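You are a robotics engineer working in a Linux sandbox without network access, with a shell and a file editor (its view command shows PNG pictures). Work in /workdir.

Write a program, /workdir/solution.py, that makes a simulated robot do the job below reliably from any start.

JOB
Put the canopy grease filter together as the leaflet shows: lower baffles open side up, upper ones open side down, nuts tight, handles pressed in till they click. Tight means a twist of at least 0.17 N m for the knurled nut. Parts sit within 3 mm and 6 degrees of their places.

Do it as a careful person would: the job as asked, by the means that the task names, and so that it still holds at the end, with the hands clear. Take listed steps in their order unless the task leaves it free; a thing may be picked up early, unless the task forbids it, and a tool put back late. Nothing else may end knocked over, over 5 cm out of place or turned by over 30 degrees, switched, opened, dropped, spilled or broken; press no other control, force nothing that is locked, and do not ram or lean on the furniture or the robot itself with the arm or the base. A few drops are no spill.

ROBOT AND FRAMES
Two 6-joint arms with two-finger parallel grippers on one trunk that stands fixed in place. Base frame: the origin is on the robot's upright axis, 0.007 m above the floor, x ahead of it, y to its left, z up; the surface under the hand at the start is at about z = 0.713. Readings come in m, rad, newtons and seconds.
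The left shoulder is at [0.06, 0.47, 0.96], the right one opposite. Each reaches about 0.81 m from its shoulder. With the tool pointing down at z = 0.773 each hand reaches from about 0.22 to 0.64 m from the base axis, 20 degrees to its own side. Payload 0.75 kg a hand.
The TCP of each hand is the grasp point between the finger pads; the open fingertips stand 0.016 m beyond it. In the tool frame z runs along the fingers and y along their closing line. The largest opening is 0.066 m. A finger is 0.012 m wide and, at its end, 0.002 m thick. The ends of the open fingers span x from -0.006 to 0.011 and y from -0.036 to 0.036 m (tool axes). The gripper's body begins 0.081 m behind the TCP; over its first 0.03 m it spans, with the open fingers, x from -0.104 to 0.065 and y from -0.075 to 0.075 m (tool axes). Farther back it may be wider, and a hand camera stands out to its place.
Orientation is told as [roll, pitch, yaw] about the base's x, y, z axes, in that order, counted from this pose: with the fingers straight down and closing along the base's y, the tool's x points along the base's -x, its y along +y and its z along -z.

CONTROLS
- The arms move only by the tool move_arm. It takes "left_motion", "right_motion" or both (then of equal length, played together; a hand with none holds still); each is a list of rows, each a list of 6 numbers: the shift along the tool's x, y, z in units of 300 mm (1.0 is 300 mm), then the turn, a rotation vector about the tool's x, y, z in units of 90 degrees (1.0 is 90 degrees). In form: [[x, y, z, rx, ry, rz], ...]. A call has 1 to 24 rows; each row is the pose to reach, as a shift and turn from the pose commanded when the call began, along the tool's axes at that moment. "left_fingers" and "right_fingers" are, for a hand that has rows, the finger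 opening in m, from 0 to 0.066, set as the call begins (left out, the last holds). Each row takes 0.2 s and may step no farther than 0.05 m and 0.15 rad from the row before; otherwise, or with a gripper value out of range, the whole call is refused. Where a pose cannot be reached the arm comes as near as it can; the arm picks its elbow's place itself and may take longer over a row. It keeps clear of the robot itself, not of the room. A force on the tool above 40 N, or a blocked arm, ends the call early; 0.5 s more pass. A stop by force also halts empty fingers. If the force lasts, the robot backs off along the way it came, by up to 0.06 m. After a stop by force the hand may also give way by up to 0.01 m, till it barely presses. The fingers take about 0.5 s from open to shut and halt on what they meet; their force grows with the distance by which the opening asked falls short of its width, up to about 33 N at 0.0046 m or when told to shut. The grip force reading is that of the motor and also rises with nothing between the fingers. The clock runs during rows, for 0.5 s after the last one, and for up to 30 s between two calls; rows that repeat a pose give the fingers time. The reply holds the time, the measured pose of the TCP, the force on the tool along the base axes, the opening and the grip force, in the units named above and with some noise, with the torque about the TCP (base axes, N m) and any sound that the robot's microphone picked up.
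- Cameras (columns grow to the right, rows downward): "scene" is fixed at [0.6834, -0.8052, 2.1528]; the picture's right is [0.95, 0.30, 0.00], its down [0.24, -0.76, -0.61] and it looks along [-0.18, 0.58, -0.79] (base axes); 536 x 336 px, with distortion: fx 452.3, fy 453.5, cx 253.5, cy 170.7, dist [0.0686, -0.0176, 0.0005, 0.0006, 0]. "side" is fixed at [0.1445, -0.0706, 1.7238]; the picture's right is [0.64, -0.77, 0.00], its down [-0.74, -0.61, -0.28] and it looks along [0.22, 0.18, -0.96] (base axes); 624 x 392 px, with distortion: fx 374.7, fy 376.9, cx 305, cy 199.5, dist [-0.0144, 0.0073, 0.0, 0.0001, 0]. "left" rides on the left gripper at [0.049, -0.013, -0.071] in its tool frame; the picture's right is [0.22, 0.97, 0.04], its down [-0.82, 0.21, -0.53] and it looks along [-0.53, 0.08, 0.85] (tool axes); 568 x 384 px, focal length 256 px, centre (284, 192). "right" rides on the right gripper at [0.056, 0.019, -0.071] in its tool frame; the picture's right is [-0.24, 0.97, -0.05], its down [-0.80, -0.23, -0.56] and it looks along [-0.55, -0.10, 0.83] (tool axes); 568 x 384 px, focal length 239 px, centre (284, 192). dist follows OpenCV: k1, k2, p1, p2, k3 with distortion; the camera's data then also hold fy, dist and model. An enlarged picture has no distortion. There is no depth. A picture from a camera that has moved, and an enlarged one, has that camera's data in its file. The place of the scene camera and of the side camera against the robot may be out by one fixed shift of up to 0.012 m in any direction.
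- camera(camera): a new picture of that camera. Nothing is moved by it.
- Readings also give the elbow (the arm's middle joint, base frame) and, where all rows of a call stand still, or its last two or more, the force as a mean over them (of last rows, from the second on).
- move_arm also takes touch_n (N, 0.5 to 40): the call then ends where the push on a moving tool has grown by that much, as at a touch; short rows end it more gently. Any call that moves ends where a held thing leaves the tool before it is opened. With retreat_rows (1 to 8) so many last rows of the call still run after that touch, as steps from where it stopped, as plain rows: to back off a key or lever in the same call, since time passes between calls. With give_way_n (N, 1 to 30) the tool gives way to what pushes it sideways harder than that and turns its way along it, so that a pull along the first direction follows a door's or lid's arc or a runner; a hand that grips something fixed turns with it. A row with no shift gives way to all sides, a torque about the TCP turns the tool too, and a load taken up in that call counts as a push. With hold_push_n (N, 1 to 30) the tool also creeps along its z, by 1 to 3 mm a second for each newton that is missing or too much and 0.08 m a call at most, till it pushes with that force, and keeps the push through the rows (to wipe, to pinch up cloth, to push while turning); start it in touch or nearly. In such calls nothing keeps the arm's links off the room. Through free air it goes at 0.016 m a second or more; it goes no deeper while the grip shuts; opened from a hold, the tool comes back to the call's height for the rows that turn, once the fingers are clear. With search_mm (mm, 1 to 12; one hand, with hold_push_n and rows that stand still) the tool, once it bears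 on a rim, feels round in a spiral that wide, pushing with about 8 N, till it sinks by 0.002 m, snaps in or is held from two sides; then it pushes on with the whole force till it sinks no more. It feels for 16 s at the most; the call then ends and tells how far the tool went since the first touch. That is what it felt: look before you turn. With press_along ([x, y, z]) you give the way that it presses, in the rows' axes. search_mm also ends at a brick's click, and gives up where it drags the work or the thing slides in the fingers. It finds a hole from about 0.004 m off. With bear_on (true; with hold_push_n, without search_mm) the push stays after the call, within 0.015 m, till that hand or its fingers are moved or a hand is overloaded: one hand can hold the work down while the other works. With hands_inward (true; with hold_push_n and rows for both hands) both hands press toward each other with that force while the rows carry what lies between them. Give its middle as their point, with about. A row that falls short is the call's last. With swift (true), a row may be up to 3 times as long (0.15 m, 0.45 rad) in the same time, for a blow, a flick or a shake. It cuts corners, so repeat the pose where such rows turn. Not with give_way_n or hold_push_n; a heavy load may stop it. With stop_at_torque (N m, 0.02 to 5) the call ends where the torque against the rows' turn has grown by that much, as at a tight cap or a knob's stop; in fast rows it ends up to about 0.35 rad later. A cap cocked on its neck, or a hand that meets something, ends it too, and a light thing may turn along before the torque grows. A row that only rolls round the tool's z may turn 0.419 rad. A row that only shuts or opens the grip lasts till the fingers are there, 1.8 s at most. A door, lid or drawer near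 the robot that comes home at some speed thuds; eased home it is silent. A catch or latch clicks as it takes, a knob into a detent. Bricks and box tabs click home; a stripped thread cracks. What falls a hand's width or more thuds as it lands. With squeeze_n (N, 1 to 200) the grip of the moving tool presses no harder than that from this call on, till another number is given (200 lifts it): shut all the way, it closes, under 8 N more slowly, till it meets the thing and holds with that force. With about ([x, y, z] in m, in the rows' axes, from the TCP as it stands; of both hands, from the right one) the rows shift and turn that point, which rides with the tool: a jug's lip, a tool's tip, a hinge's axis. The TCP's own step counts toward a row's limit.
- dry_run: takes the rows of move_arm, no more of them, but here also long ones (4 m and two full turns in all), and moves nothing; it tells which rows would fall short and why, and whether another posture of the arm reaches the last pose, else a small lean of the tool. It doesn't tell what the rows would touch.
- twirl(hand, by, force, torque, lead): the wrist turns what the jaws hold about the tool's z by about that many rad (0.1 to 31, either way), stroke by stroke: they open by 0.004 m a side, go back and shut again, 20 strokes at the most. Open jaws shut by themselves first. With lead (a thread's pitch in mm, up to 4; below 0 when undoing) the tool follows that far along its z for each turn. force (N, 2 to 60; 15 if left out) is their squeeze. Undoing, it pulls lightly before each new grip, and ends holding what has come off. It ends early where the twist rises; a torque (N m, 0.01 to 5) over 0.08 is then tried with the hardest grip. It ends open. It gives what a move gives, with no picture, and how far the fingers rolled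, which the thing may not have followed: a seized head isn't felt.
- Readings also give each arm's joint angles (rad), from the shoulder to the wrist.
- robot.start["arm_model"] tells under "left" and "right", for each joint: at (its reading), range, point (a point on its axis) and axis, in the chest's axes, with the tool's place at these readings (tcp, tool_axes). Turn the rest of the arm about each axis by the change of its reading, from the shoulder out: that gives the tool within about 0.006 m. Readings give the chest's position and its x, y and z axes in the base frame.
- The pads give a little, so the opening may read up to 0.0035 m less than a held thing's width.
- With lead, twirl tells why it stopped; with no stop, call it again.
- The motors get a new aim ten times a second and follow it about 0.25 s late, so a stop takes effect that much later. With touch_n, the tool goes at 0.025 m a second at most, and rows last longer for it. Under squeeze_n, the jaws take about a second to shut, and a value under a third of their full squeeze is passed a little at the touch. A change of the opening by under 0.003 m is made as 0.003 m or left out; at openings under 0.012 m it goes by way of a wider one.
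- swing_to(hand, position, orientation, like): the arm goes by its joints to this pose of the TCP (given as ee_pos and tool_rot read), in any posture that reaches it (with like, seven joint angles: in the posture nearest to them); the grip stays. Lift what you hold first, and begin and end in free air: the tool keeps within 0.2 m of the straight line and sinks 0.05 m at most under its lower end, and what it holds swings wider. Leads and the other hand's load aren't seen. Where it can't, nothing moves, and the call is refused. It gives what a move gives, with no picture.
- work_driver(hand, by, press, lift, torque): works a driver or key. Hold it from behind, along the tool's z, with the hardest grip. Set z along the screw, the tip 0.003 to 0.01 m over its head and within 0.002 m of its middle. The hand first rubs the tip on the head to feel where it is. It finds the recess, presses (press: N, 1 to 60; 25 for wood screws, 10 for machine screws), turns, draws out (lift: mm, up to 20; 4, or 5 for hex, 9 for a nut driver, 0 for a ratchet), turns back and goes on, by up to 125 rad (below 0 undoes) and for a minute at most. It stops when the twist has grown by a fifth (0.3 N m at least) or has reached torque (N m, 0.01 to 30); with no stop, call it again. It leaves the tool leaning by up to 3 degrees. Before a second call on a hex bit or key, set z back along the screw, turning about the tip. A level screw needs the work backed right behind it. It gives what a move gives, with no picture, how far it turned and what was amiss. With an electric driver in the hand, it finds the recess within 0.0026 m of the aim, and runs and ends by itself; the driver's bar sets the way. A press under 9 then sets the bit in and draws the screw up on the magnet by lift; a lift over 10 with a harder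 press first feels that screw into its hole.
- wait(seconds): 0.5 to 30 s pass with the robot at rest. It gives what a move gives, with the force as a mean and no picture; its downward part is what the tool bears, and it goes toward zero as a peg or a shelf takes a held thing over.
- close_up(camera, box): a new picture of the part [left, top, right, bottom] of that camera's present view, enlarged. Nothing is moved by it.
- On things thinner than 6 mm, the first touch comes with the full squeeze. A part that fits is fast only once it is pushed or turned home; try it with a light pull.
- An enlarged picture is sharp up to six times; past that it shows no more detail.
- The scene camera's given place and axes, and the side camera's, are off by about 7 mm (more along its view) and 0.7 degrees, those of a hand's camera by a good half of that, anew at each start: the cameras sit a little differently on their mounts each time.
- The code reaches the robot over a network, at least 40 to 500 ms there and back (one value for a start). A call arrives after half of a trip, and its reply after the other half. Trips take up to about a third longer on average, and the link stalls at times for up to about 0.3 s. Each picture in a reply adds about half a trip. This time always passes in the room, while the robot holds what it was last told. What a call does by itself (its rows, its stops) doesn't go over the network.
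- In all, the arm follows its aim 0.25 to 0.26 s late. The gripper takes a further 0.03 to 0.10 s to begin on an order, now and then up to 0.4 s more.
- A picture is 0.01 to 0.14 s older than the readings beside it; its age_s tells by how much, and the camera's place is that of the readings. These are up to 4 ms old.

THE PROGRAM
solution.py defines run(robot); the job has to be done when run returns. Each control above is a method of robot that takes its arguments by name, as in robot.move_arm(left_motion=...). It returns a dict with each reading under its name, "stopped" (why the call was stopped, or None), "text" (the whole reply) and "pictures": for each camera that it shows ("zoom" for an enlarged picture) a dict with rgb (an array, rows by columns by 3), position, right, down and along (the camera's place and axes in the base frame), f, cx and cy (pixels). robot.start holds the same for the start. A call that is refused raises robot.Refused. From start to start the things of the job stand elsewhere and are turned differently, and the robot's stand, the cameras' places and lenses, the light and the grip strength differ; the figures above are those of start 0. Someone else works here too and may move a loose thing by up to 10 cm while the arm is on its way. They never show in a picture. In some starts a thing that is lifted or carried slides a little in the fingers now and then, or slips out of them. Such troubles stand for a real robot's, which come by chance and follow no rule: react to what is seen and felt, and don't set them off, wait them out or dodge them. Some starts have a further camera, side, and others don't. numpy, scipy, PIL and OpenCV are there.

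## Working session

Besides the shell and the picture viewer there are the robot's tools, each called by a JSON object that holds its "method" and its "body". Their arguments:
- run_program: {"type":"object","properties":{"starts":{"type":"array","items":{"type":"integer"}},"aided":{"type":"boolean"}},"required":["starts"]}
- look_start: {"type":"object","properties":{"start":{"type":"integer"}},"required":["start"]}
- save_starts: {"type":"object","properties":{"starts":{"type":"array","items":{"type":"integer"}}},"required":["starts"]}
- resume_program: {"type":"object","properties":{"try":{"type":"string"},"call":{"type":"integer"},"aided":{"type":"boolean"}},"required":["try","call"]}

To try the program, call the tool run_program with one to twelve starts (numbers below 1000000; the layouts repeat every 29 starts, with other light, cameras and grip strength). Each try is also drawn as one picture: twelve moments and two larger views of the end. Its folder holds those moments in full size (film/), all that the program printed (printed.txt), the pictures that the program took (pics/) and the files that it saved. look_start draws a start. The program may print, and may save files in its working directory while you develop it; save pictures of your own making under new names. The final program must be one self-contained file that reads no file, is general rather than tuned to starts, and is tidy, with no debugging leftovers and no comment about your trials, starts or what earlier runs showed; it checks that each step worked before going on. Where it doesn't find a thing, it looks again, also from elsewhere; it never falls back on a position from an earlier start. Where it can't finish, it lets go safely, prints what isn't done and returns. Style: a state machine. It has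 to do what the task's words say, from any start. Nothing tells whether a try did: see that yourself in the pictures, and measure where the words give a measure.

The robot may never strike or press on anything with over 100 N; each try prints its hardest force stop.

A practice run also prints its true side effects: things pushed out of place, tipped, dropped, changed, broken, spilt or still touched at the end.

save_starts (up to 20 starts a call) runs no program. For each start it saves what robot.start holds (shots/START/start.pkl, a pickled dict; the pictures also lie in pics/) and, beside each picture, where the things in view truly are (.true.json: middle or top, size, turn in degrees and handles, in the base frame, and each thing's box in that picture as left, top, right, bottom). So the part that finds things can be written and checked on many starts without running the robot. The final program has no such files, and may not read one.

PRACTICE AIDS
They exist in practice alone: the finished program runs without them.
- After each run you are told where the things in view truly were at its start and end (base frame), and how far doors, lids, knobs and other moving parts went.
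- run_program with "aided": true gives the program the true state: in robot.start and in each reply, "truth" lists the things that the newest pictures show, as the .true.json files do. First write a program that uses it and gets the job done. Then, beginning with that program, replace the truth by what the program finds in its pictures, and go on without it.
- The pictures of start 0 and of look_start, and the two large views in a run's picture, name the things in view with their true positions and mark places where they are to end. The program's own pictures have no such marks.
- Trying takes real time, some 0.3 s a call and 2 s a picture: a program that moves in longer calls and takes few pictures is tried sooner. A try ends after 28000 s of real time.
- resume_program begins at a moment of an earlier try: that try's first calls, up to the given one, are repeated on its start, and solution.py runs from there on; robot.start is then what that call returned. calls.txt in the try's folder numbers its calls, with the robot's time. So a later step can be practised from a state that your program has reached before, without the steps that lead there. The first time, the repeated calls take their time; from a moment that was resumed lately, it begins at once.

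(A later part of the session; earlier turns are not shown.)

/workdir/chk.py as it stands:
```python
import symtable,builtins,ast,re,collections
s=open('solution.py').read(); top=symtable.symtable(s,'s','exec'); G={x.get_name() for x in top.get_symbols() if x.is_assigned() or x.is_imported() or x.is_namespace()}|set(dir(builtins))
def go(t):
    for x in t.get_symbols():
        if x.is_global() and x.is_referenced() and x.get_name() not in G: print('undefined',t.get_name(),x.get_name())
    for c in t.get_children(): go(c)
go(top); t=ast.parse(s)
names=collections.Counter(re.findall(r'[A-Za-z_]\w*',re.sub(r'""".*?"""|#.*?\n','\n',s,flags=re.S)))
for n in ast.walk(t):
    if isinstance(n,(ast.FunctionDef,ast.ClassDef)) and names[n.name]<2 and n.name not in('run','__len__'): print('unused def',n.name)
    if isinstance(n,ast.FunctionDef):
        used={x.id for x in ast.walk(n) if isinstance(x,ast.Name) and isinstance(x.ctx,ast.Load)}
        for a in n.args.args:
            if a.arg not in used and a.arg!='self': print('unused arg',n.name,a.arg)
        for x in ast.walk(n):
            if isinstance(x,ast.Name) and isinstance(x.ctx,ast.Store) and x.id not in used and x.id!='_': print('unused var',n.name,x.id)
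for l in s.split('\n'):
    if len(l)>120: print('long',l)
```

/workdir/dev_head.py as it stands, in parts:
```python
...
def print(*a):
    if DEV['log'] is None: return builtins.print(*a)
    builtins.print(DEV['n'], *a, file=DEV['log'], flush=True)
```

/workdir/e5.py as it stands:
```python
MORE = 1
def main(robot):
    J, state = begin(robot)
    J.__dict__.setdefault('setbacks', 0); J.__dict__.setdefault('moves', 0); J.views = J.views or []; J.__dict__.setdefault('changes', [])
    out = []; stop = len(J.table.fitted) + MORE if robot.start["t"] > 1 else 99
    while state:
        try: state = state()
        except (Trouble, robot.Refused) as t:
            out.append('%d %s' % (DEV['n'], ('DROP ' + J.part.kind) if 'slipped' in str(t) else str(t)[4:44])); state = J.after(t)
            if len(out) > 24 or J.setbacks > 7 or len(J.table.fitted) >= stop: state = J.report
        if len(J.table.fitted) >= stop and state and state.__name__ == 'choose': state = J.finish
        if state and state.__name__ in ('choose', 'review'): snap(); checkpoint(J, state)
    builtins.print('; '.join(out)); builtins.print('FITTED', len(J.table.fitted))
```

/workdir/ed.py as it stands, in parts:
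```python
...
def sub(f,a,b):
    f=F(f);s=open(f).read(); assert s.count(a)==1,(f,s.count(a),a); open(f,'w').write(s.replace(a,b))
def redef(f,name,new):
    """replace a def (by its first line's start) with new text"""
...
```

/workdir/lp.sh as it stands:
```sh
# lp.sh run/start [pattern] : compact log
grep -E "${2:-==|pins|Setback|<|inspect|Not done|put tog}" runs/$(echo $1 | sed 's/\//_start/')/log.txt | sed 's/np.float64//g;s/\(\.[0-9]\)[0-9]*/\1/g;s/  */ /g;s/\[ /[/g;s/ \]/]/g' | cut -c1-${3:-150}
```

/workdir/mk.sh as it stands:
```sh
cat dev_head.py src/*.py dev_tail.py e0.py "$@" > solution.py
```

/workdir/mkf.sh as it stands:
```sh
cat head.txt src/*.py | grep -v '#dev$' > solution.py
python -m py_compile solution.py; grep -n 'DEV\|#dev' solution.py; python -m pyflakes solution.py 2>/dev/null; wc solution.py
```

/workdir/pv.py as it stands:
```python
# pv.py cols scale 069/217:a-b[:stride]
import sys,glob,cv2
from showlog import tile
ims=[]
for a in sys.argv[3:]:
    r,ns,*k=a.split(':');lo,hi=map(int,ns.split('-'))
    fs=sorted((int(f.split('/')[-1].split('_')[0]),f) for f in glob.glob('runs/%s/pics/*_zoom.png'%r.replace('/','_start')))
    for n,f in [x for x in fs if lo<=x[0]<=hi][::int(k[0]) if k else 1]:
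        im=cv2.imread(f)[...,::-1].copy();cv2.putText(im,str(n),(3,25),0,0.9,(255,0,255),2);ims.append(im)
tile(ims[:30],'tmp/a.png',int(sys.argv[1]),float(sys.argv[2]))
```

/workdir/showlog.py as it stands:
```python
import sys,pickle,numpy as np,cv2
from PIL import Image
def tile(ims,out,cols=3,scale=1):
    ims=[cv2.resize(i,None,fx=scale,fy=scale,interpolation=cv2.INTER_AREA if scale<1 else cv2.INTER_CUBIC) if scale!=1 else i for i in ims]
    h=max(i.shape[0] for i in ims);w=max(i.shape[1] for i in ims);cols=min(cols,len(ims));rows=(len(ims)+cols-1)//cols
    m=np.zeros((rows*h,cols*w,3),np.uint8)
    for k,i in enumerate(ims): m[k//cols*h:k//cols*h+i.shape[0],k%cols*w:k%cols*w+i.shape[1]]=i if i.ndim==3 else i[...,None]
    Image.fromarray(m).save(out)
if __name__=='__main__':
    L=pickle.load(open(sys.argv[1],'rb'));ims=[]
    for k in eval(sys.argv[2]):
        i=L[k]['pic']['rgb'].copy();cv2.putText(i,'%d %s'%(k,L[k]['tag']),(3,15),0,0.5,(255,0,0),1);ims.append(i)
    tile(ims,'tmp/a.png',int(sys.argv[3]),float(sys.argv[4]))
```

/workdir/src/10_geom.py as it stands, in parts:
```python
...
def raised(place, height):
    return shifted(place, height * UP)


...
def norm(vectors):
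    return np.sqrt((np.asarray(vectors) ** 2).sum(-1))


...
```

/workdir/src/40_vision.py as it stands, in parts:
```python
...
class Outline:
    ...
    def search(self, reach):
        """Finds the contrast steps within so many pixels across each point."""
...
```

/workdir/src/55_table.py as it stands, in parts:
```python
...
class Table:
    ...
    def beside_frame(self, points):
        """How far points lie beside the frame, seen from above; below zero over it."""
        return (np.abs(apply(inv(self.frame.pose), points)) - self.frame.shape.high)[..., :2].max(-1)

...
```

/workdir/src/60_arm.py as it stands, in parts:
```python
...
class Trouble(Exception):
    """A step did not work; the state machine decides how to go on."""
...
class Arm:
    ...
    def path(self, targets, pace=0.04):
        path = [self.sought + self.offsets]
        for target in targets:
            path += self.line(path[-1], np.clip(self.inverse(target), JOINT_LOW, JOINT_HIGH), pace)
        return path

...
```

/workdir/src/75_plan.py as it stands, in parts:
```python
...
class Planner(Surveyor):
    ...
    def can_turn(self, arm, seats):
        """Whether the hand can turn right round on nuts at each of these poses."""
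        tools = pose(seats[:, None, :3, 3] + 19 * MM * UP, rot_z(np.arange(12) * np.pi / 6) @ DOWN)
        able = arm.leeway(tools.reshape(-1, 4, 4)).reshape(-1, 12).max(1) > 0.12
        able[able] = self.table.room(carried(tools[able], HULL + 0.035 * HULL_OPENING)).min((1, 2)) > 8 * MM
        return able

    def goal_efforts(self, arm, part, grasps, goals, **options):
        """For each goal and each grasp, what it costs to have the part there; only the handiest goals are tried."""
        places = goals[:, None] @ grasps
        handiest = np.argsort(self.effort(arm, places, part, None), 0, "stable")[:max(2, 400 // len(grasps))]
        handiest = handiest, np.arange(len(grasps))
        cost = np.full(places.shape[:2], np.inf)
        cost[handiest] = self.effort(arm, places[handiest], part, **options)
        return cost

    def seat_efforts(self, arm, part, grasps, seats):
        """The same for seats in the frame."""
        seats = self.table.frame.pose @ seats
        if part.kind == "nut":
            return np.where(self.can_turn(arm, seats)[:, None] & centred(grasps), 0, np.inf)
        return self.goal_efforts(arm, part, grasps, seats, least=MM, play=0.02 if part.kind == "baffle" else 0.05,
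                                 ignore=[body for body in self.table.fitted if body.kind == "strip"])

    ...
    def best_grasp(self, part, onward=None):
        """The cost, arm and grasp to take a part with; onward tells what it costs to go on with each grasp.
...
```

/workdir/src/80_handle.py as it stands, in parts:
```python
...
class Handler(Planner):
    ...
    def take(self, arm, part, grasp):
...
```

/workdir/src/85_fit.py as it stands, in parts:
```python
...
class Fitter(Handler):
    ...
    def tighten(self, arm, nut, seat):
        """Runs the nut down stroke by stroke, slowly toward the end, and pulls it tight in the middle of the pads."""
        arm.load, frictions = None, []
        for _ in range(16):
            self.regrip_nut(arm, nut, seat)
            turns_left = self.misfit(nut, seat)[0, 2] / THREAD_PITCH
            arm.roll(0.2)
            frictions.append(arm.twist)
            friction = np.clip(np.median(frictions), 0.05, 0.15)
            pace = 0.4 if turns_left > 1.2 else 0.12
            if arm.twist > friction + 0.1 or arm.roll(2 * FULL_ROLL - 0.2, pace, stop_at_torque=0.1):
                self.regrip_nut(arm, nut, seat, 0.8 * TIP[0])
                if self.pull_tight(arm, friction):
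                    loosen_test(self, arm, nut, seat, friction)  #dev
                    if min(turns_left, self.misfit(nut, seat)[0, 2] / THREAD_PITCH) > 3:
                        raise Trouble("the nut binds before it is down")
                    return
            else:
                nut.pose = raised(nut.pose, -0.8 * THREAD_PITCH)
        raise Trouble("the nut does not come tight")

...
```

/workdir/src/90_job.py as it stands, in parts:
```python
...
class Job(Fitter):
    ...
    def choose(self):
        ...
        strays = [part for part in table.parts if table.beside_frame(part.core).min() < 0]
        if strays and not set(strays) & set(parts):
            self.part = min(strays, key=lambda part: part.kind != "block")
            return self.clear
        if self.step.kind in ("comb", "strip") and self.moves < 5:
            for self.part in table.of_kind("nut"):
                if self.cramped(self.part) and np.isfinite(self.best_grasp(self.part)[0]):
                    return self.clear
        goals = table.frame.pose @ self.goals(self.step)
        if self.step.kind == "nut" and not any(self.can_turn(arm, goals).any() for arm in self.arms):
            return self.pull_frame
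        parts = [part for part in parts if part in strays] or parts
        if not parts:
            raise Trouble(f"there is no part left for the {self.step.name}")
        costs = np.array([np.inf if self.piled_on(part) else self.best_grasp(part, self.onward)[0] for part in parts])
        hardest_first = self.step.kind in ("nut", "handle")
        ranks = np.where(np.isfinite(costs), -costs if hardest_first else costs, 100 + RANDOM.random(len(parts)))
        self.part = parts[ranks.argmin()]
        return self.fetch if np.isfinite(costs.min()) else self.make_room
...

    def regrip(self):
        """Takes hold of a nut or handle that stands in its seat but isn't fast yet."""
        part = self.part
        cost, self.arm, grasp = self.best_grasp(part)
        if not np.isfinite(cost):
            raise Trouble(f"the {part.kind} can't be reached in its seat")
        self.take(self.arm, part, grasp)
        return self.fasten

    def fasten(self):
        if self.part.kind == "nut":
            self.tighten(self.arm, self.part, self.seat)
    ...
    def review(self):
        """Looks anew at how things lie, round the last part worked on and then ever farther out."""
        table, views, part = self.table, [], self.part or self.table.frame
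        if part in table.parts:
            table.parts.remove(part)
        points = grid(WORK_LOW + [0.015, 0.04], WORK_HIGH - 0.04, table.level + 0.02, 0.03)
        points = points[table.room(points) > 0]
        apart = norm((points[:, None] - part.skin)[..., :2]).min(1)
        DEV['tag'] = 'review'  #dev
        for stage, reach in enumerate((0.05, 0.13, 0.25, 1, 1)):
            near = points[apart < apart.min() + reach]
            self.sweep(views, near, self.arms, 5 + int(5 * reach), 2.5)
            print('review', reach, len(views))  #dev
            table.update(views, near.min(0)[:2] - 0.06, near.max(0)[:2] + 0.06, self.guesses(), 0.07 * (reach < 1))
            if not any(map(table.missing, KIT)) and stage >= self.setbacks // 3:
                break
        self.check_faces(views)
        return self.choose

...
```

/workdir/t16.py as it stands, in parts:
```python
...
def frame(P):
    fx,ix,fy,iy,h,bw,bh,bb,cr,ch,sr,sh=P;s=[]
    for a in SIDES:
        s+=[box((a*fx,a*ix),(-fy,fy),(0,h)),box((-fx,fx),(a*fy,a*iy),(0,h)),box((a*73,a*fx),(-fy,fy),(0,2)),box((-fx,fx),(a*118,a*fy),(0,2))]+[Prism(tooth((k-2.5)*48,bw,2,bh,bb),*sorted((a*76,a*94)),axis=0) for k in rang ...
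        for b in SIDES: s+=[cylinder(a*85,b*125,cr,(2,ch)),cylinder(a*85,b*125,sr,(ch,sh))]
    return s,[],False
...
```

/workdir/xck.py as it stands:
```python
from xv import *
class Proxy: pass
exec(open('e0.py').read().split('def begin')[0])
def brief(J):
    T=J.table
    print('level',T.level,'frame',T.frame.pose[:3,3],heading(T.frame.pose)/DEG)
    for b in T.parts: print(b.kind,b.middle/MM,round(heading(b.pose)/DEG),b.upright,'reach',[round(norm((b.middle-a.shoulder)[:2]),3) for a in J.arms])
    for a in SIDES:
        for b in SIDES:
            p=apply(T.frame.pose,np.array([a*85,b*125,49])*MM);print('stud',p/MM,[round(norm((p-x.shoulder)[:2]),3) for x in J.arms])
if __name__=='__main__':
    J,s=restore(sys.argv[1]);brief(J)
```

View /workdir/tmp/a.png

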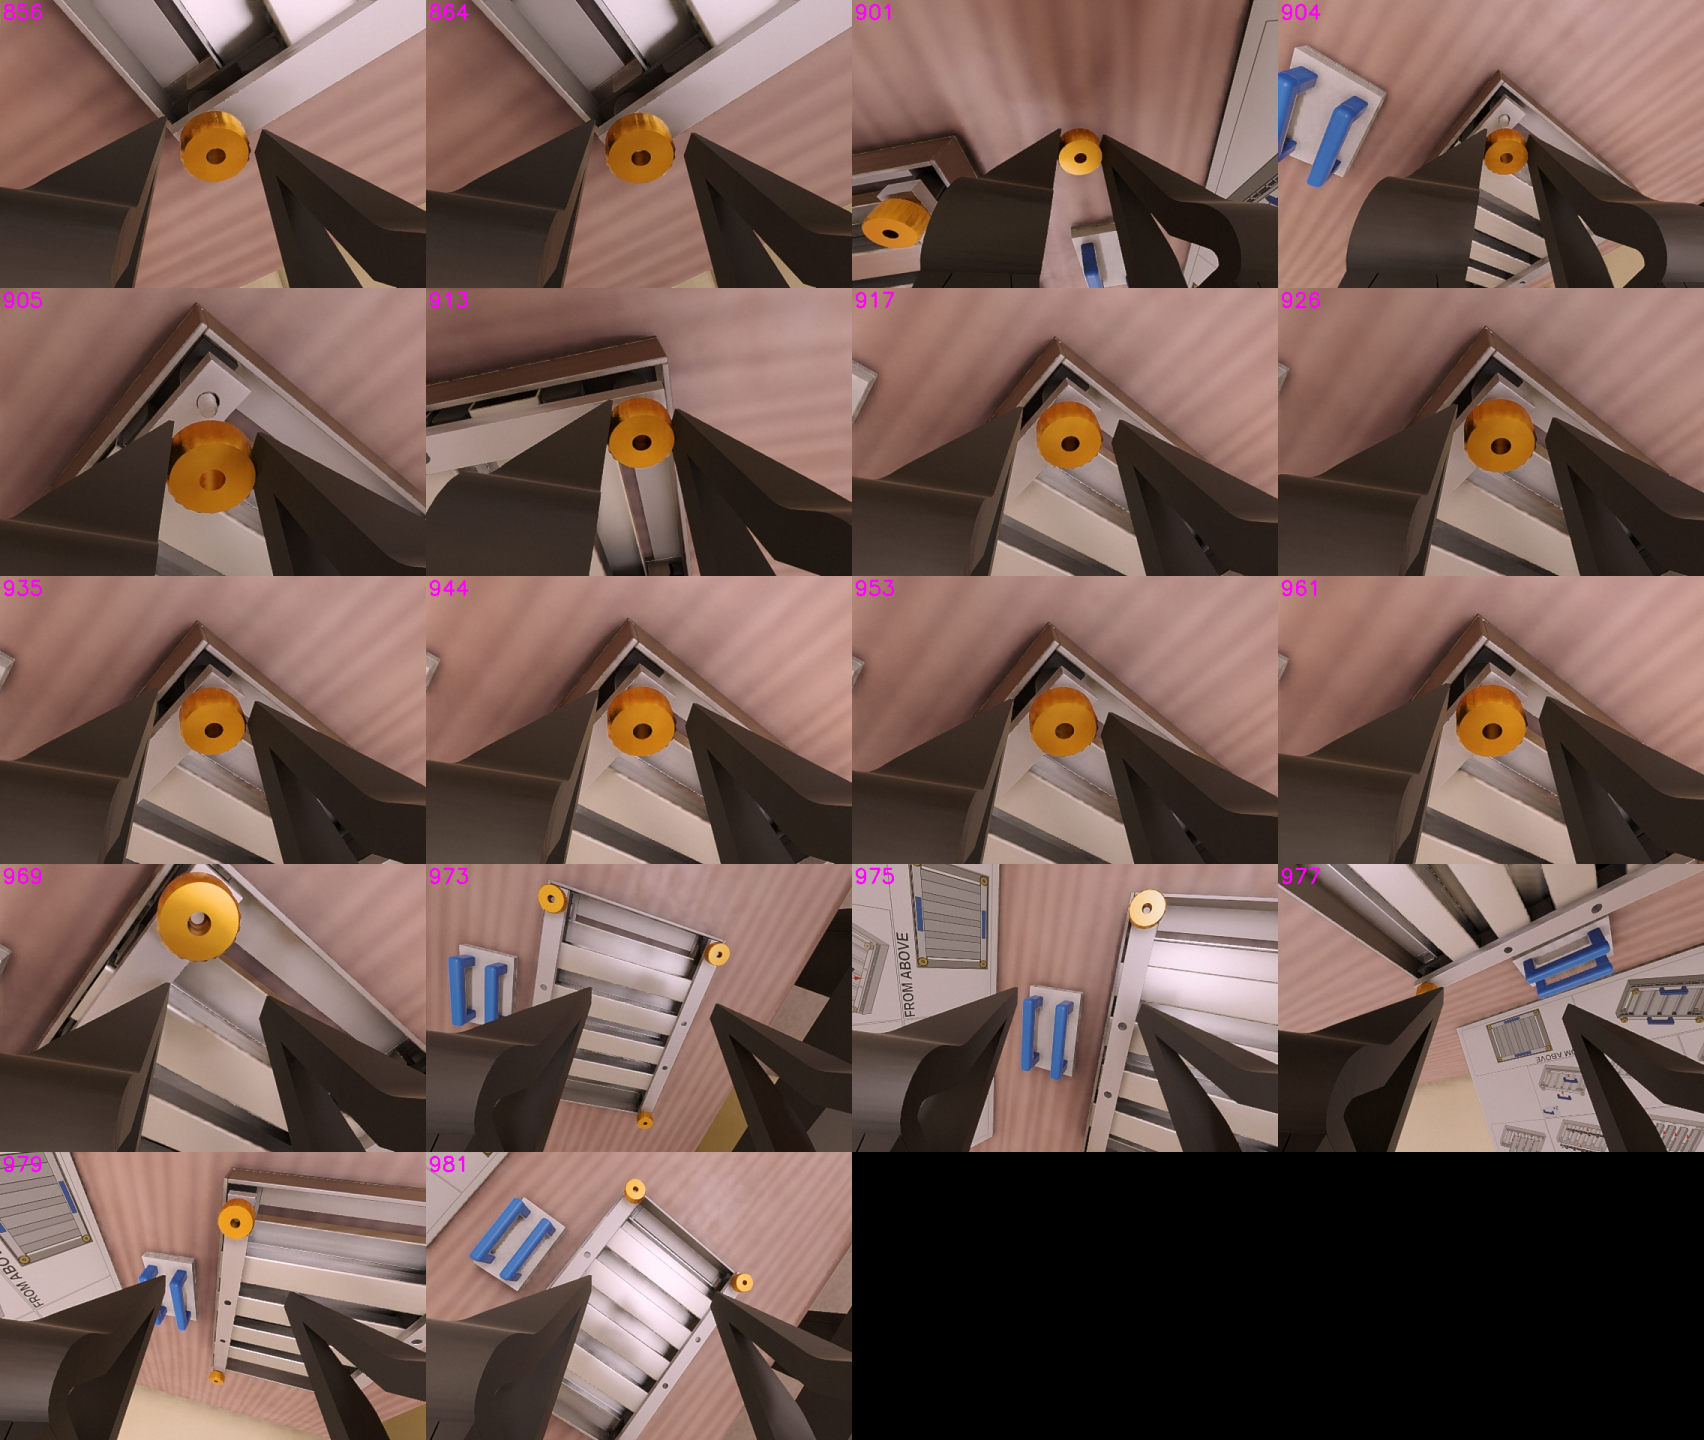

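```bash
cd /workdir && python - <<'E'
import json,glob,numpy as np
np.set_printoptions(precision=4,suppress=True)
fs=sorted((int(f.split('/')[-1].split('_')[0]),f) for f in glob.glob('runs/069_start214/pics/*_zoom.json'))
print([n for n,f in fs if n>600 and json.load(open(f))['f']>300])
print([n for n,f in fs if n>600 and json.load(open(f))['f']<=300])
E
grep -v 'move_arm$\|close_up$' runs/069_start214/calls.txt | head
```

```text
[753, 760, 764, 774, 783, 790, 797, 805, 813, 844, 851, 855, 864, 873, 879, 888, 894, 903, 932, 939, 943, 951, 960, 969, 979, 987, 996, 1099, 1104, 1130, 1139, 1177, 1184, 1212, 1219, 1284, 1291, 1295, 1302, 1310, 1317, 1325, 1333, 1343, 1420, 1426, 1505, 1512, 1515, 1542, 1548]
[601, 603, 605, 607, 609, 617, 619, 623, 627, 629, 631, 633, 639, 641, 646, 650, 653, 655, 657, 664, 666, 668, 673, 675, 677, 685, 688, 690, 693, 698, 700, 702, 707, 709, 717, 719, 721, 724, 732, 734, 743, 750, 752, 830, 840, 843, 920, 929, 931, 1001, 1005, 1008, 1010, 1013, 1015, 1038, 1044, 1047, 1051, 1053, 1057, 1060, 1062, 1064, 1066, 1070, 1075, 1078, 1081, 1085, 1089, 1092, 1148, 1150, 1152, 1154, 1157, 1160, 1162, 1164, 1167, 1240, 1249, 1253, 1263, 1265, 1271, 1280, 1283, 1359, 1363, 1365, 1367, 1369, 1371, 1374, 1384, 1386, 1392, 1399, 1401, 1408, 1415, 1418, 1425, 1430, 1433, 1435, 1437, 1450, 1459, 1461, 1467, 1469, 1471, 1474, 1476, 1478, 1485, 1487, 1493, 1499, 1503, 1511, 1514, 1519, 1521, 1524, 1526, 1539, 1541, 1547, 1558, 1561, 1564, 1566, 1568]
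```

View /workdir/runs/069_start214/film.png

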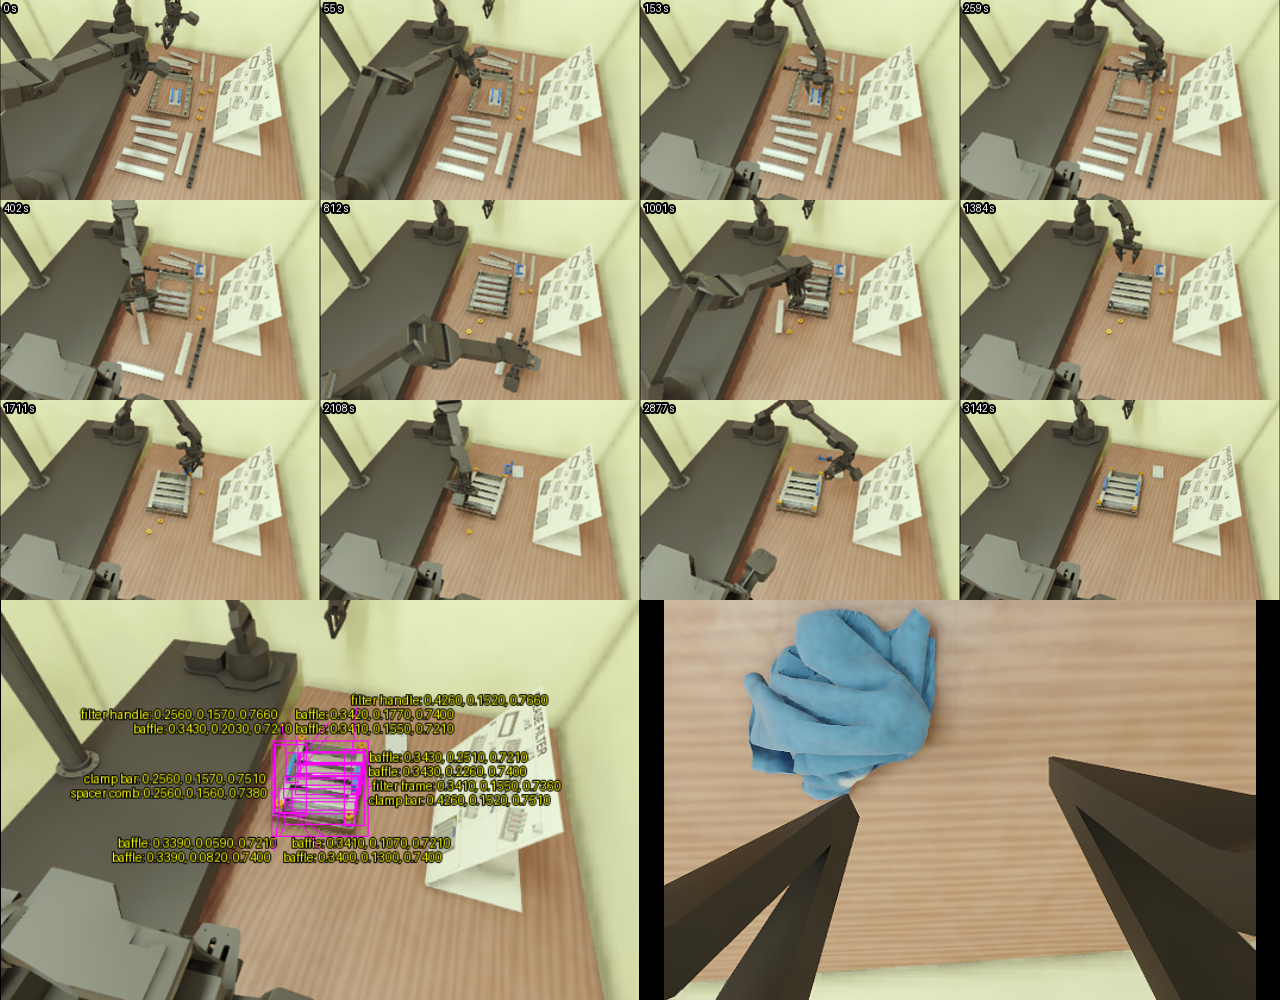

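```bash
cd /workdir && python pv.py 5 0.62 069/214:987-1015 069/214:1038-1051 069/214:1081-1148 069/214:1167-1240; python - <<'E'
import json,glob,numpy as np
np.set_printoptions(precision=4,suppress=True)
for n in (979,987,996,1001,1092,1099,1104,1130,1139,1177,1184,1212,1219):
    p=json.load(open('runs/069_start214/pics/%d_zoom.json'%n));print(n,np.array(p['position']),np.array(p['along']))
E
```

```text
979 [0.3504 0.0597 0.8401] [-0.4066 -0.379  -0.8313]
987 [0.3504 0.059  0.8398] [-0.411  -0.3783 -0.8294]
996 [0.3504 0.0591 0.8438] [-0.4161 -0.368  -0.8316]
1001 [0.363  0.0008 0.9044] [-0.3635 -0.0584 -0.9298]
1092 [0.2739 0.0396 0.8945] [ 0.2043 -0.5137 -0.8333]
1099 [ 0.3037 -0.0525  0.8447] [-0.2375  0.5    -0.8328]
1104 [ 0.3032 -0.0524  0.8444] [-0.2467  0.4922 -0.8348]
1130 [ 0.3045 -0.0495  0.8445] [-0.2304  0.5183 -0.8237]
1139 [ 0.2941 -0.0595  0.8455] [-0.2326  0.5151 -0.825 ]
1177 [ 0.3041 -0.0427  0.8426] [-0.233   0.5195 -0.8221]
1184 [ 0.2955 -0.0514  0.8454] [-0.2359  0.5123 -0.8259]
1212 [ 0.3021 -0.0393  0.8488] [-0.2444  0.5066 -0.8268]
1219 [ 0.3043 -0.0362  0.8459] [-0.2306  0.5145 -0.8259]
```

View /workdir/tmp/a.png

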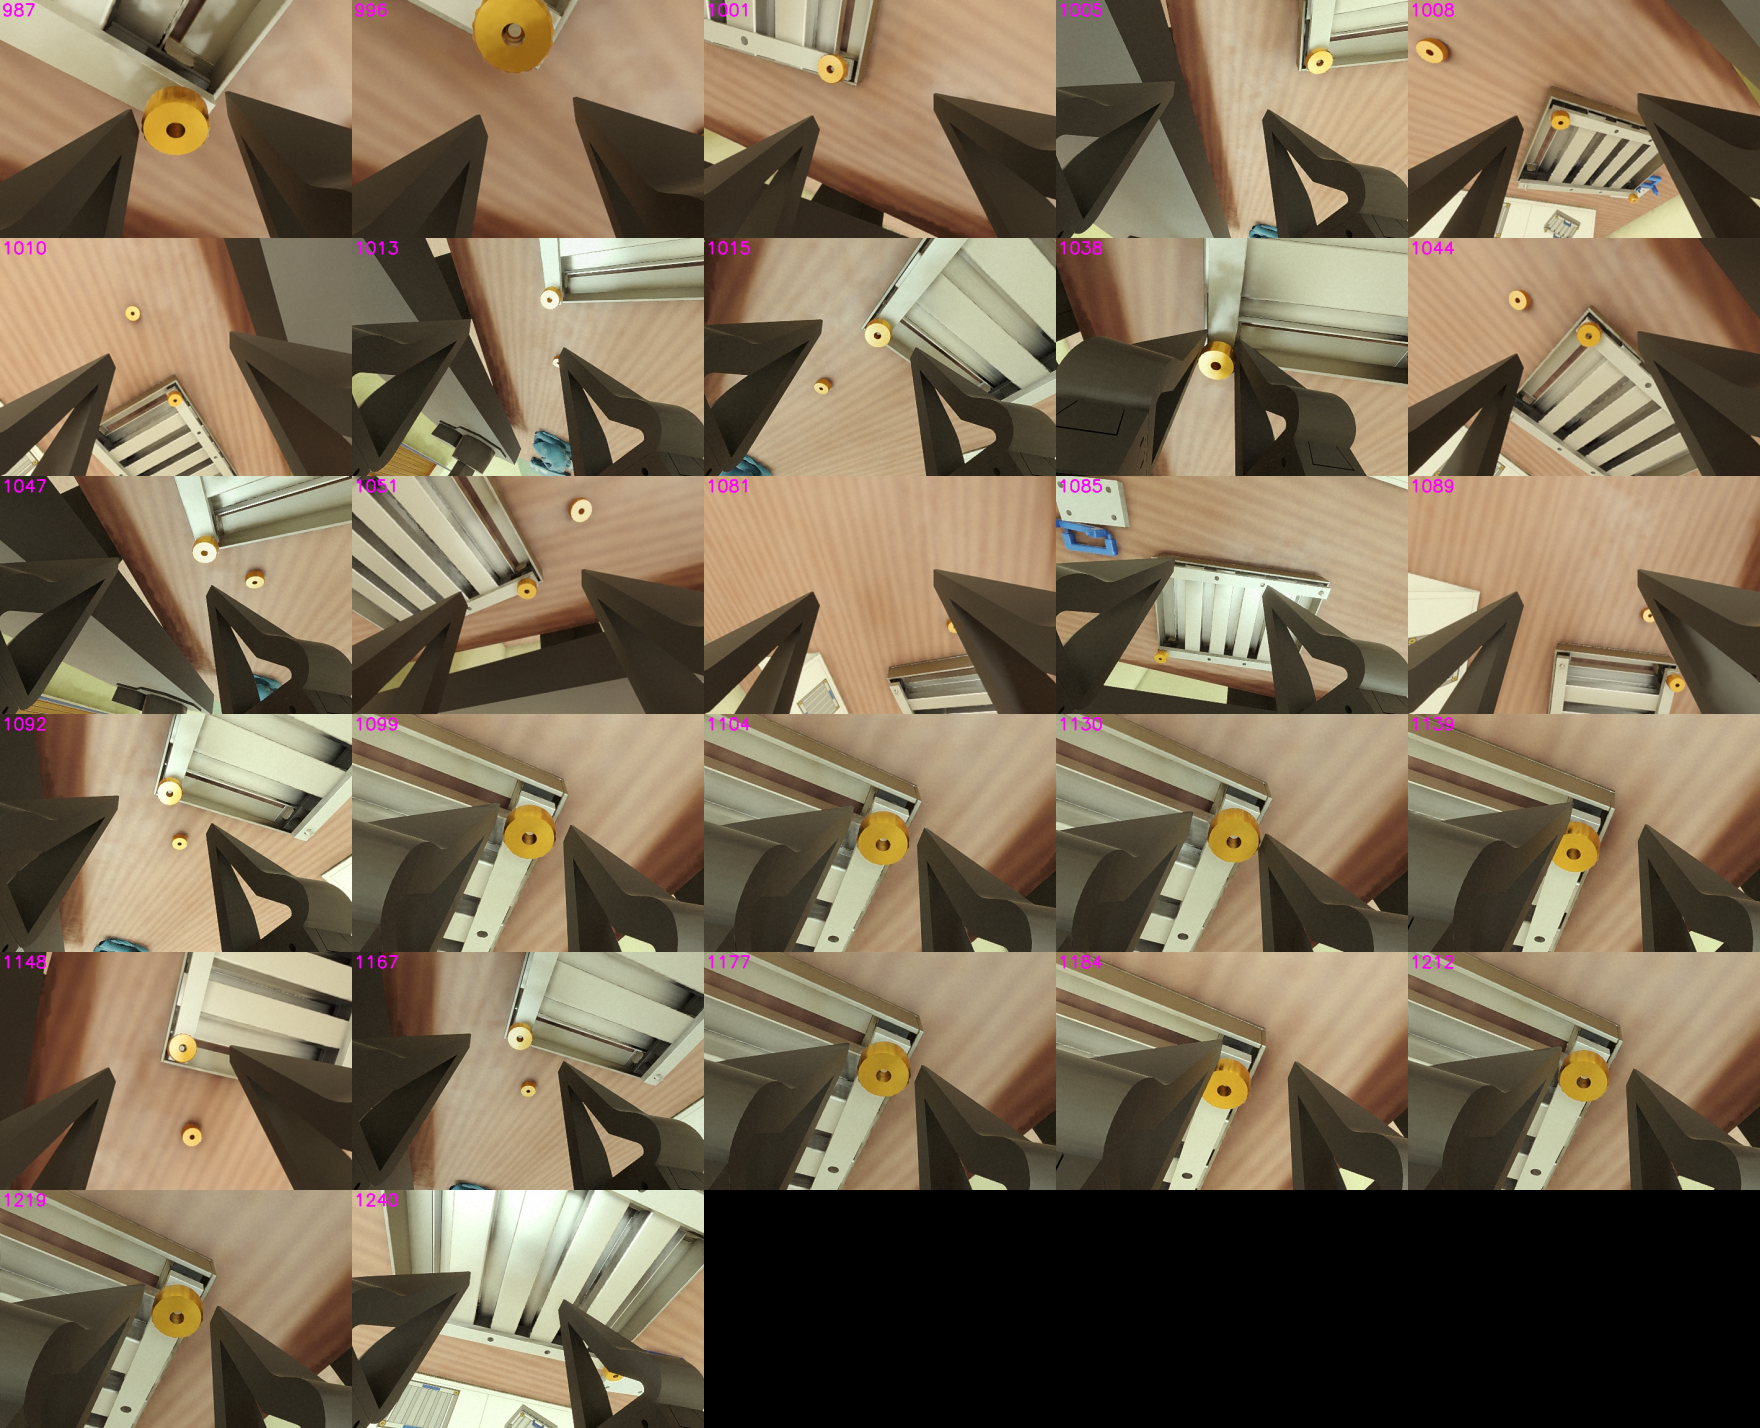

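```bash
cd /workdir && cat xcalls.py; cat dev_tail.py | head -50; for f in runs/0[56]*/log.txt; do grep -H -B2 "Setback: the frame is not\|Setback: the nut is not\|arm stopped" $f | grep -v '^--' | cut -c6-130 | sed 's/log.txt//'; done | grep -v ' frame [01]' | head -70
```

```text
from xck import *
r,ab=sys.argv[1].replace('/','_start').split(':');a,b=map(int,ab.split('-'))
for n,name,kw,rep in record(r)['calls']:
    if a<=n<=b and name!='close_up':
        h='left' if 'left_motion' in kw else 'right'
        print(n,h[0],len(kw[h+'_motion']),(np.array(kw[h+'_motion'][-1])*np.repeat([300,90],3)).round(1),{k:round(v,4) for k,v in kw.items() if 'motion' not in k},(np.array(rep[h+'_ee_pos'])*1000).round(1),'F',rep[h+'_ft_force'],'w',round(rep[h+'_grip_width']*1000,1))


class Proxy:
    def __init__(s, robot):
        DEV['robot'] = robot
    def __getattr__(s, name):
        if name.startswith('__'): raise AttributeError(name)
        f = getattr(DEV['robot'], name)
        if name in ('start', 'Refused'): return f
        def call(**kw):
            snap()
            r = f(**kw); DEV['n'] += 1
            DEV['calls'].append((DEV['n'], name, kw, {k: v for k, v in r.items() if k != 'pictures'}))
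            extra = [l for l in r['text'].split('\n')[1:] if not l.startswith(('left_', 'right_', 'chest', 't:', 'left joint', 'right joint'))]
            if name != 'close_up' and (r['stopped'] or 'heard' in r): print('  <', name, (r['stopped'] or '')[:75], r.get('heard', ''))
            return r
        return call
_close_up = close_up
def close_up(*a):
    DEV['view'] = v = _close_up(*a); v.n = DEV['n']; return v
def snap():
    v = DEV['view']
    if v is not None:
        DEV['snaps'].append(dict(n=v.n, pose=v.pose, free=np.packbits(v.free[::4, ::4], 1), cam=v.arm.name if hasattr(v, 'arm') else 'fixed', bodies=[(b.kind, b.pose) for b in DEV['bodies']()], tag=DEV.get('tag')))
    DEV['view'] = None
def dump():
    pickle.dump(dict(snaps=DEV['snaps'], calls=DEV['calls'], data=DEV.get('data')), open('rec.pkl', 'wb'))
def run(robot):
    DEV['log'] = open('log.txt', 'w'); t = time.time()
    try: main(Proxy(robot))
    except Exception:
        print(traceback.format_exc()); builtins.print(traceback.format_exc()[-350:])
    snap(); dump(); builtins.print('calls', DEV['n'], 'real', int(time.time() - t), 'cpu', int(time.process_time()))
051_start145/-261 confirm comb 0.89 [ 0.21  0.47  0.01  0.19 -0.14  0.02]
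051_start145/-265 take left comb room 15.8 (1, array([1.48, 0.75])) (0, array([1.69, 0.06])) w 16.9 5.3 [ 0.16 -1.   -
051_start145/:266   < move_arm stopped in row 4 (left hand): the held thing left the tool; the commanded p 
051_start145/-637 nut 0.8 [ 1.14 -0.88  1.2 ] [ 0.28 -0.57  0.74]
051_start145/:643   < move_arm stopped in row 12 (left hand): the torque grew by the amount asked; the com 
051_start145/-728 nut 0.78 [ 0.06 -0.03  0.01] [ 0.03 -0.   -0.91]
051_start145/:735   < move_arm stopped in row 23 (left hand): the torque grew by the amount asked; the com 
051_start145/-814 nut 0.83 [ 0.96 -1.35  1.45] [ 0.44 -0.53  1.9 ]
051_start145/:817   < move_arm stopped in row 14 (left hand): the torque grew by the amount asked; the com 
051_start145/-918 nut 0.85 [ 1.07 -1.43  1.5 ] [ 0.15 -0.78  0.36]
051_start145/:925   < move_arm stopped in row 15 (left hand): the torque grew by the amount asked; the com 
051_start146/-156 take left baffle room 15.0 (2, array([0.81, 2.36])) (2, array([1.82, 1.57])) w 29.0 0.8 [ 0.43 -1.04
051_start146/-158 load [0.79 0.73] 0.2613464638775593 [-0.47  0.02  0.38 -0.07  0.1   0.19]
051_start146/:159   < move_arm stopped in row 6 (left hand): the held thing left the tool; the commanded p 
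051_start146/-467 take left comb room 15.8 (1, array([1.12, 0.25])) (0, array([0.64, 0.06])) w 17.0 2.7 [ 0.91 -0.55 -
051_start146/-469 load [0.75 0.72] 0 [-0.32 -0.05 -0.73 -0.23  0.01 -0.04]
051_start146/:470   < move_arm stopped in row 5 (left hand): the held thing left the tool; the commanded p 
051_start146/-764 nut 0.8 [ 1.05 -0.83  1.28] [ 0.4  -0.45  0.96]
051_start146/:770   < move_arm stopped in row 14 (left hand): the torque grew by the amount asked; the com 
051_start146/-798 take right nut room 15.8 (4, array([1.22, 1.11])) (2, array([0.46, 1.16])) w 22.8 0.4 [-1.12  0.18  
051_start146/-800 load [0.83 0.82] 0 [ 0.24  0.09  0.32 -0.02  0.    0.  ]
051_start146/:801   < move_arm stopped in row 7 (right hand): the held thing left the tool; the commanded  
051_start146/-877 nut 0.85 [-0.83 -0.39 -0.13] [-0.74 -0.53 -0.14]
051_start146/:883   < move_arm stopped in row 15 (left hand): the torque grew by the amount asked; the com 
051_start146/-969 nut 0.79 [ 0.73 -0.23  0.19] [ 0.36  0.07 -0.1 ]
051_start146/:973   < move_arm stopped in row 14 (left hand): the torque grew by the amount asked; the com 
051_start146/-1062 nut 0.85 [ 0.81 -1.11  1.07] [ 0.38 -0.4   0.71]
051_start146/:1069   < move_arm stopped in row 13 (left hand): the torque grew by the amount asked; the com 
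051_start148/-549 nut 0.8 [ 0.5  -0.92  1.09] [ 0.16 -0.4  -0.12]
051_start148/:555   < move_arm stopped in row 6 (left hand): the torque grew by the amount asked; the comm 
051_start148/-635 nut 0.78 [ 0.93 -0.34  0.94] [ 0.41 -0.05  0.58]
051_start148/:640   < move_arm stopped in row 13 (left hand): the torque grew by the amount asked; the com 
051_start148/-725 nut 0.82 [ 0.62 -0.17  0.55] [0.35 0.07 0.23]
051_start148/:730   < move_arm stopped in row 13 (left hand): the torque grew by the amount asked; the com 
051_start148/-819 nut 0.85 [-0.05 -0.94  1.19] [-0.26 -0.47  1.2 ]
051_start148/:824   < move_arm stopped in row 14 (left hand): the torque grew by the amount asked; the com 
051_start149/-81 confirm baffle 0.76 [ 1.39 -0.02  1.12  0.07 -0.08  0.04]
051_start149/-84 take left baffle room 12.0 (0, array([1.6 , 0.14])) (0, array([1.81, 0.23])) w 29.2 1.8 [ 2.2  -0.51 
051_start149/:85   < move_arm stopped in row 4 (left hand): the held thing left the tool; the commanded p 
051_start149/-310 load [0.84 0.79] 0 [-0.43  0.28  0.02  0.24  0.16 -0.12]
051_start149/-310 spot 600 3.19 [ 0.32 -0.07]
051_start149/:311   < move_arm stopped in row 10 (right hand): the held thing left the tool; the commanded 
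051_start149/-754 nut 0.82 [1.7  0.55 2.14] [0.68 0.25 1.18]
051_start149/:758   < move_arm stopped in row 14 (right hand): the torque grew by the amount asked; the co 
051_start149/-846 nut 0.72 [ 0.57 -0.31  0.39] [ 0.24 -0.12  0.04]
051_start149/:850   < move_arm stopped in row 14 (left hand): the torque grew by the amount asked; the com 
051_start149/-929 nut 0.77 [ 0.85 -0.58  1.33] [ 0.39 -0.15 -0.05]
051_start149/:933   < move_arm stopped in row 14 (left hand): the torque grew by the amount asked; the com 
051_start149/-1027 nut 0.7 [ 0.66 -0.46  1.21] [ 0.37 -0.05  0.12]
051_start149/:1034   < move_arm stopped in row 13 (left hand): the torque grew by the amount asked; the com 
051_start150/-677 nut 0.81 [ 0.28 -0.6   0.72] [ 0.05 -0.28  0.45]
051_start150/:683   < move_arm stopped in row 14 (left hand): the torque grew by the amount asked; the com 
051_start150/-764 nut 0.8 [ 0.77 -0.1   0.34] [0.39 0.09 0.32]
051_start150/:771   < move_arm stopped in row 13 (left hand): the torque grew by the amount asked; the com 
051_start150/-847 nut 0.77 [ 1.02 -0.4   1.16] [ 0.39 -0.21  0.82]
051_start150/:852   < move_arm stopped in row 13 (left hand): the torque grew by the amount asked; the com 
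051_start150/-950 nut 0.81 [ 0.73 -0.65  0.92] [ 0.31 -0.25  0.75]
051_start150/:957   < move_arm stopped in row 13 (left hand): the torque grew by the amount asked; the com 
051_start151/-616 nut 0.82 [ 1.44 -1.19  1.98] [ 0.61 -0.43  1.95]
051_start151/:622   < move_arm stopped in row 14 (left hand): the torque grew by the amount asked; the com 
051_start151/-702 nut 0.84 [ 1.35 -1.49  1.9 ] [ 0.56 -0.71  1.46]
051_start151/:708   < move_arm stopped in row 13 (left hand): the torque grew by the amount asked; the com 
051_start151/-796 nut 0.81 [ 0.36 -1.23  0.78] [ 0.17 -0.51  0.44]
051_start151/:801   < move_arm stopped in row 14 (left hand): the torque grew by the amount asked; the com 
051_start151/-931 nut 0.79 [ 1.23 -0.16  1.36] [ 0.56 -0.14  1.22]
051_start151/:937   < move_arm stopped in row 13 (right hand): the torque grew by the amount asked; the co 
051_start153/-63 == clear nut 0.0
051_start153/-65 confirm nut 0.01 [-0.18 -0.72  0.01  0.    0.    0.  ]
051_start153/:65 Setback: the nut is not where it was
051_start153/-102 take left baffle room 13.2 (0, array([0.39, 0.16])) (2, array([0.55, 1.11])) w 29.1 0.7 [ 0.22  0.92
```

```bash
cd /workdir && cat > /tmp/tq.py <<'E'
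import glob,pickle,re,numpy as np
n=0;stops=[]
for f in sorted(glob.glob('runs/05[1457]*/rec.pkl')+glob.glob('runs/068*/rec.pkl')):
    C=[c for c in pickle.load(open(f,'rb'))['calls'] if c[1]!='close_up']
    for k,(i,name,kw,rep) in enumerate(C):
        if 'stop_at_torque' in kw:
            h='left' if 'left_motion' in kw else 'right'; n+=1
            T=lambda j:C[j][3][h+'_wrist_torque'][2]; W=lambda j:round(C[j][3][h+'_grip_width']*1000,1)
            m=re.search(r'row (\d+)',rep['stopped'] or '')
            if m: stops.append((int(m.group(1)),len(kw[h+'_motion']),T(k-1),T(k),W(k-1),W(k)))
            if W(k)<21 or (not m and T(k)>0.17) or (m and 'torque' not in rep['stopped']):
                print(f[5:-8],i,len(kw[h+'_motion']),m and m.group(1),[T(j) for j in (k-2,k-1,k)],[W(j) for j in (k-2,k-1,k)],(rep['stopped'] or '')[28:50])
s=np.array(stops);print(n,len(s));print(np.percentile(s,[5,25,50,75,95],axis=0))
import collections;print(sorted(collections.Counter((int(a[1]),int(a[0])) for a in s).items()))
E
python /tmp/tq.py; grep -c "frame is not" runs/05[1457]*/log.txt runs/068*/log.txt | grep -v :0
```

```text
051_start145 817 14 14 [-0.01, 0.06, -0.12] [22.6, 22.6, 19.3] ): the torque grew by 
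051_start156 654 14 14 [-0.03, -0.04, -0.28] [22.8, 22.8, 20.4] ): the torque grew by 
054_start161 609 14 13 [-0.03, -0.03, -0.21] [22.1, 22.1, 19.4] ): the torque grew by 
054_start161 861 14 14 [-0.03, 0.03, -0.3] [22.6, 22.3, 19.7] ): the torque grew by 
055_start23 793 14 13 [0.04, 0.09, -0.19] [22.5, 22.5, 20.7] ): the torque grew by 
055_start24 647 14 14 [-0.02, 0.04, -0.1] [22.3, 22.3, 20.5] ): the torque grew by 
057_start47 689 14 14 [0.0, 0.07, -0.11] [22.2, 22.2, 18.1] d): the torque grew by
057_start55 629 14 13 [-0.01, 0.01, -0.11] [22.3, 22.3, 18.3] ): the torque grew by 
068_start203 733 14 13 [0.0, -0.02, -0.37] [22.2, 22.2, 20.0] ): the torque grew by 
068_start211 649 14 14 [-0.03, 0.07, -0.15] [22.2, 22.2, 20.0] ): the torque grew by 
068_start211 812 14 13 [0.03, 0.01, -0.18] [22.2, 22.2, 19.6] ): the torque grew by 
068_start212 738 14 13 [0.05, 0.01, -0.13] [22.3, 22.3, 19.1] ): the torque grew by 
1392 191
[[ 1.200e+01  1.400e+01 -2.000e-02 -2.800e-01  2.210e+01  2.045e+01]
 [ 1.300e+01  2.300e+01  1.000e-02 -2.150e-01  2.220e+01  2.210e+01]
 [ 1.300e+01  2.300e+01  4.000e-02 -1.800e-01  2.240e+01  2.230e+01]
 [ 1.400e+01  2.300e+01  7.000e-02 -1.400e-01  2.270e+01  2.240e+01]
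 [ 1.800e+01  2.300e+01  1.000e-01 -7.500e-02  2.290e+01  2.270e+01]]
[((14, 11), 1), ((14, 12), 1), ((14, 13), 22), ((14, 14), 13), ((23, 5), 1), ((23, 6), 2), ((23, 9), 2), ((23, 10), 1), ((23, 11), 2), ((23, 12), 14), ((23, 13), 55), ((23, 14), 44), ((23, 15), 13), ((23, 16), 6), ((23, 17), 2), ((23, 18), 4), ((23, 19), 1), ((23, 20), 4), ((23, 21), 1), ((23, 22), 1), ((23, 23), 1)]
runs/055_start21/log.txt:1
runs/057_start50/log.txt:1
runs/057_start53/log.txt:1
```

```bash
cd /workdir && cat > /tmp/e.py <<'E'
import sys; sys.path.insert(0,'.')
from ed import *
sub(85,"pace = 0.4 if turns_left > 1.2 else 0.12","pace = 0.4 if turns_left > 3 else 0.12")
redef(90,'regrip','''    def regrip(self):
        """Takes hold of a nut or handle that stands in its seat but isn't fast yet."""
        part, goals = self.part, raised(self.seat, self.step.release)[None]
        if part.kind == "nut" and not self.studs_in_reach(goals):
            return self.pull_frame
        cost, self.arm, grasp = self.best_grasp(part, lambda *held: self.seat_efforts(*held, goals)[0])
        if not np.isfinite(cost):
            raise Trouble(f"the {part.kind} can't be reached in its seat")
        self.take(self.arm, part, grasp)
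        return self.fasten
''')
sub(90,'''        goals = table.frame.pose @ self.goals(self.step)
        if self.step.kind == "nut" and not any(self.can_turn(arm, goals).any() for arm in self.arms):
''','''        if self.step.kind == "nut" and not self.studs_in_reach(self.goals(self.step)):
''')
sub(75,'''    def goal_efforts(''','''    def studs_in_reach(self, seats):
        """Whether any hand can turn a nut in any of these seats."""
        return any(self.can_turn(arm, self.table.frame.pose @ seats).any() for arm in self.arms)

    def goal_efforts(''')
sub(90,'''        apart = norm((points[:, None] - part.skin)[..., :2]).min(1)
''','''        disturbed = np.r_[part.skin, table.frame.skin] if table.beside_frame(part.core).min() < 0 else part.skin
        apart = norm((points[:, None] - disturbed)[..., :2]).min(1)
''')
E
python /tmp/e.py; sh mkf.sh; python chk.py; sed -i 's/^MORE = 1/MORE = 2/' e5.py; sh mk.sh e5.py; cat xck.py | head -20; ls runs/068_start205/ck | sort -n | tr '\n' ' '; sh lp.sh 068/205 '==' | tail -12
```

```text
  2861  17737 147627 solution.py
from xv import *
class Proxy: pass
exec(open('e0.py').read().split('def begin')[0])
def brief(J):
    T=J.table
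    print('level',T.level,'frame',T.frame.pose[:3,3],heading(T.frame.pose)/DEG)
    for b in T.parts: print(b.kind,b.middle/MM,round(heading(b.pose)/DEG),b.upright,'reach',[round(norm((b.middle-a.shoulder)[:2]),3) for a in J.arms])
    for a in SIDES:
        for b in SIDES:
            p=apply(T.frame.pose,np.array([a*85,b*125,49])*MM);print('stud',p/MM,[round(norm((p-x.shoulder)[:2]),3) for x in J.arms])
if __name__=='__main__':
    J,s=restore(sys.argv[1]);brief(J)
62.pkl 78.pkl 102.pkl 123.pkl 138.pkl 165.pkl 183.pkl 204.pkl 219.pkl 247.pkl 267.pkl 286.pkl 322.pkl 338.pkl 354.pkl 386.pkl 409.pkl 433.pkl 463.pkl 486.pkl 518.pkl 534.pkl 545.pkl 577.pkl 594.pkl 688.pkl 777.pkl 871.pkl 883.pkl 983.pkl 1028.pkl 1076.pkl 463 == fetch upper baffles 0.9 left [0.3 0.4] [0. 0. 10.3] [0. 0. 1.]
486 == fetch clamp strips 2.3 left [0.6 0.4] [0. 0. 1.] [0. 0. -1.]
518 == clear handle 2.0
545 == fetch clamp strips 3.6 left [0.6 0.4] [0. 0. 1.8] [-0.1 0. -0.9]
577 == fetch nuts 7.3 left [0.6 0.2] [0. 0. 3.] [-0.1 0.3 -0.9]
594 == fetch nuts 0.3 left [0.3 0.0] [-3.5 0. 3.] [0. 0. -1.]
688 == fetch nuts 0.1 left [0.3 -0.0] [-3.5 0. 3.] [0. 0. -1.]
777 == fetch nuts 0.0 left [0.5 0.2] [-3.5 0. 3.] [0. 0. -1.]
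871 == pull left [-25. 15. 0.] []
883 == fetch nuts 0.0 left [0.5 0.3] [-3.5 0. 3.] [0. 0. -1.]
983 == fetch handles 2.9 left [0.5 0.4] [35. 1.5 2.] [0. -0.7 -0.6]
1028 == fetch handles 2.3 left [0.6 0.1] [0. 0. 19.3] [0.1 0.1 -0.9]
```

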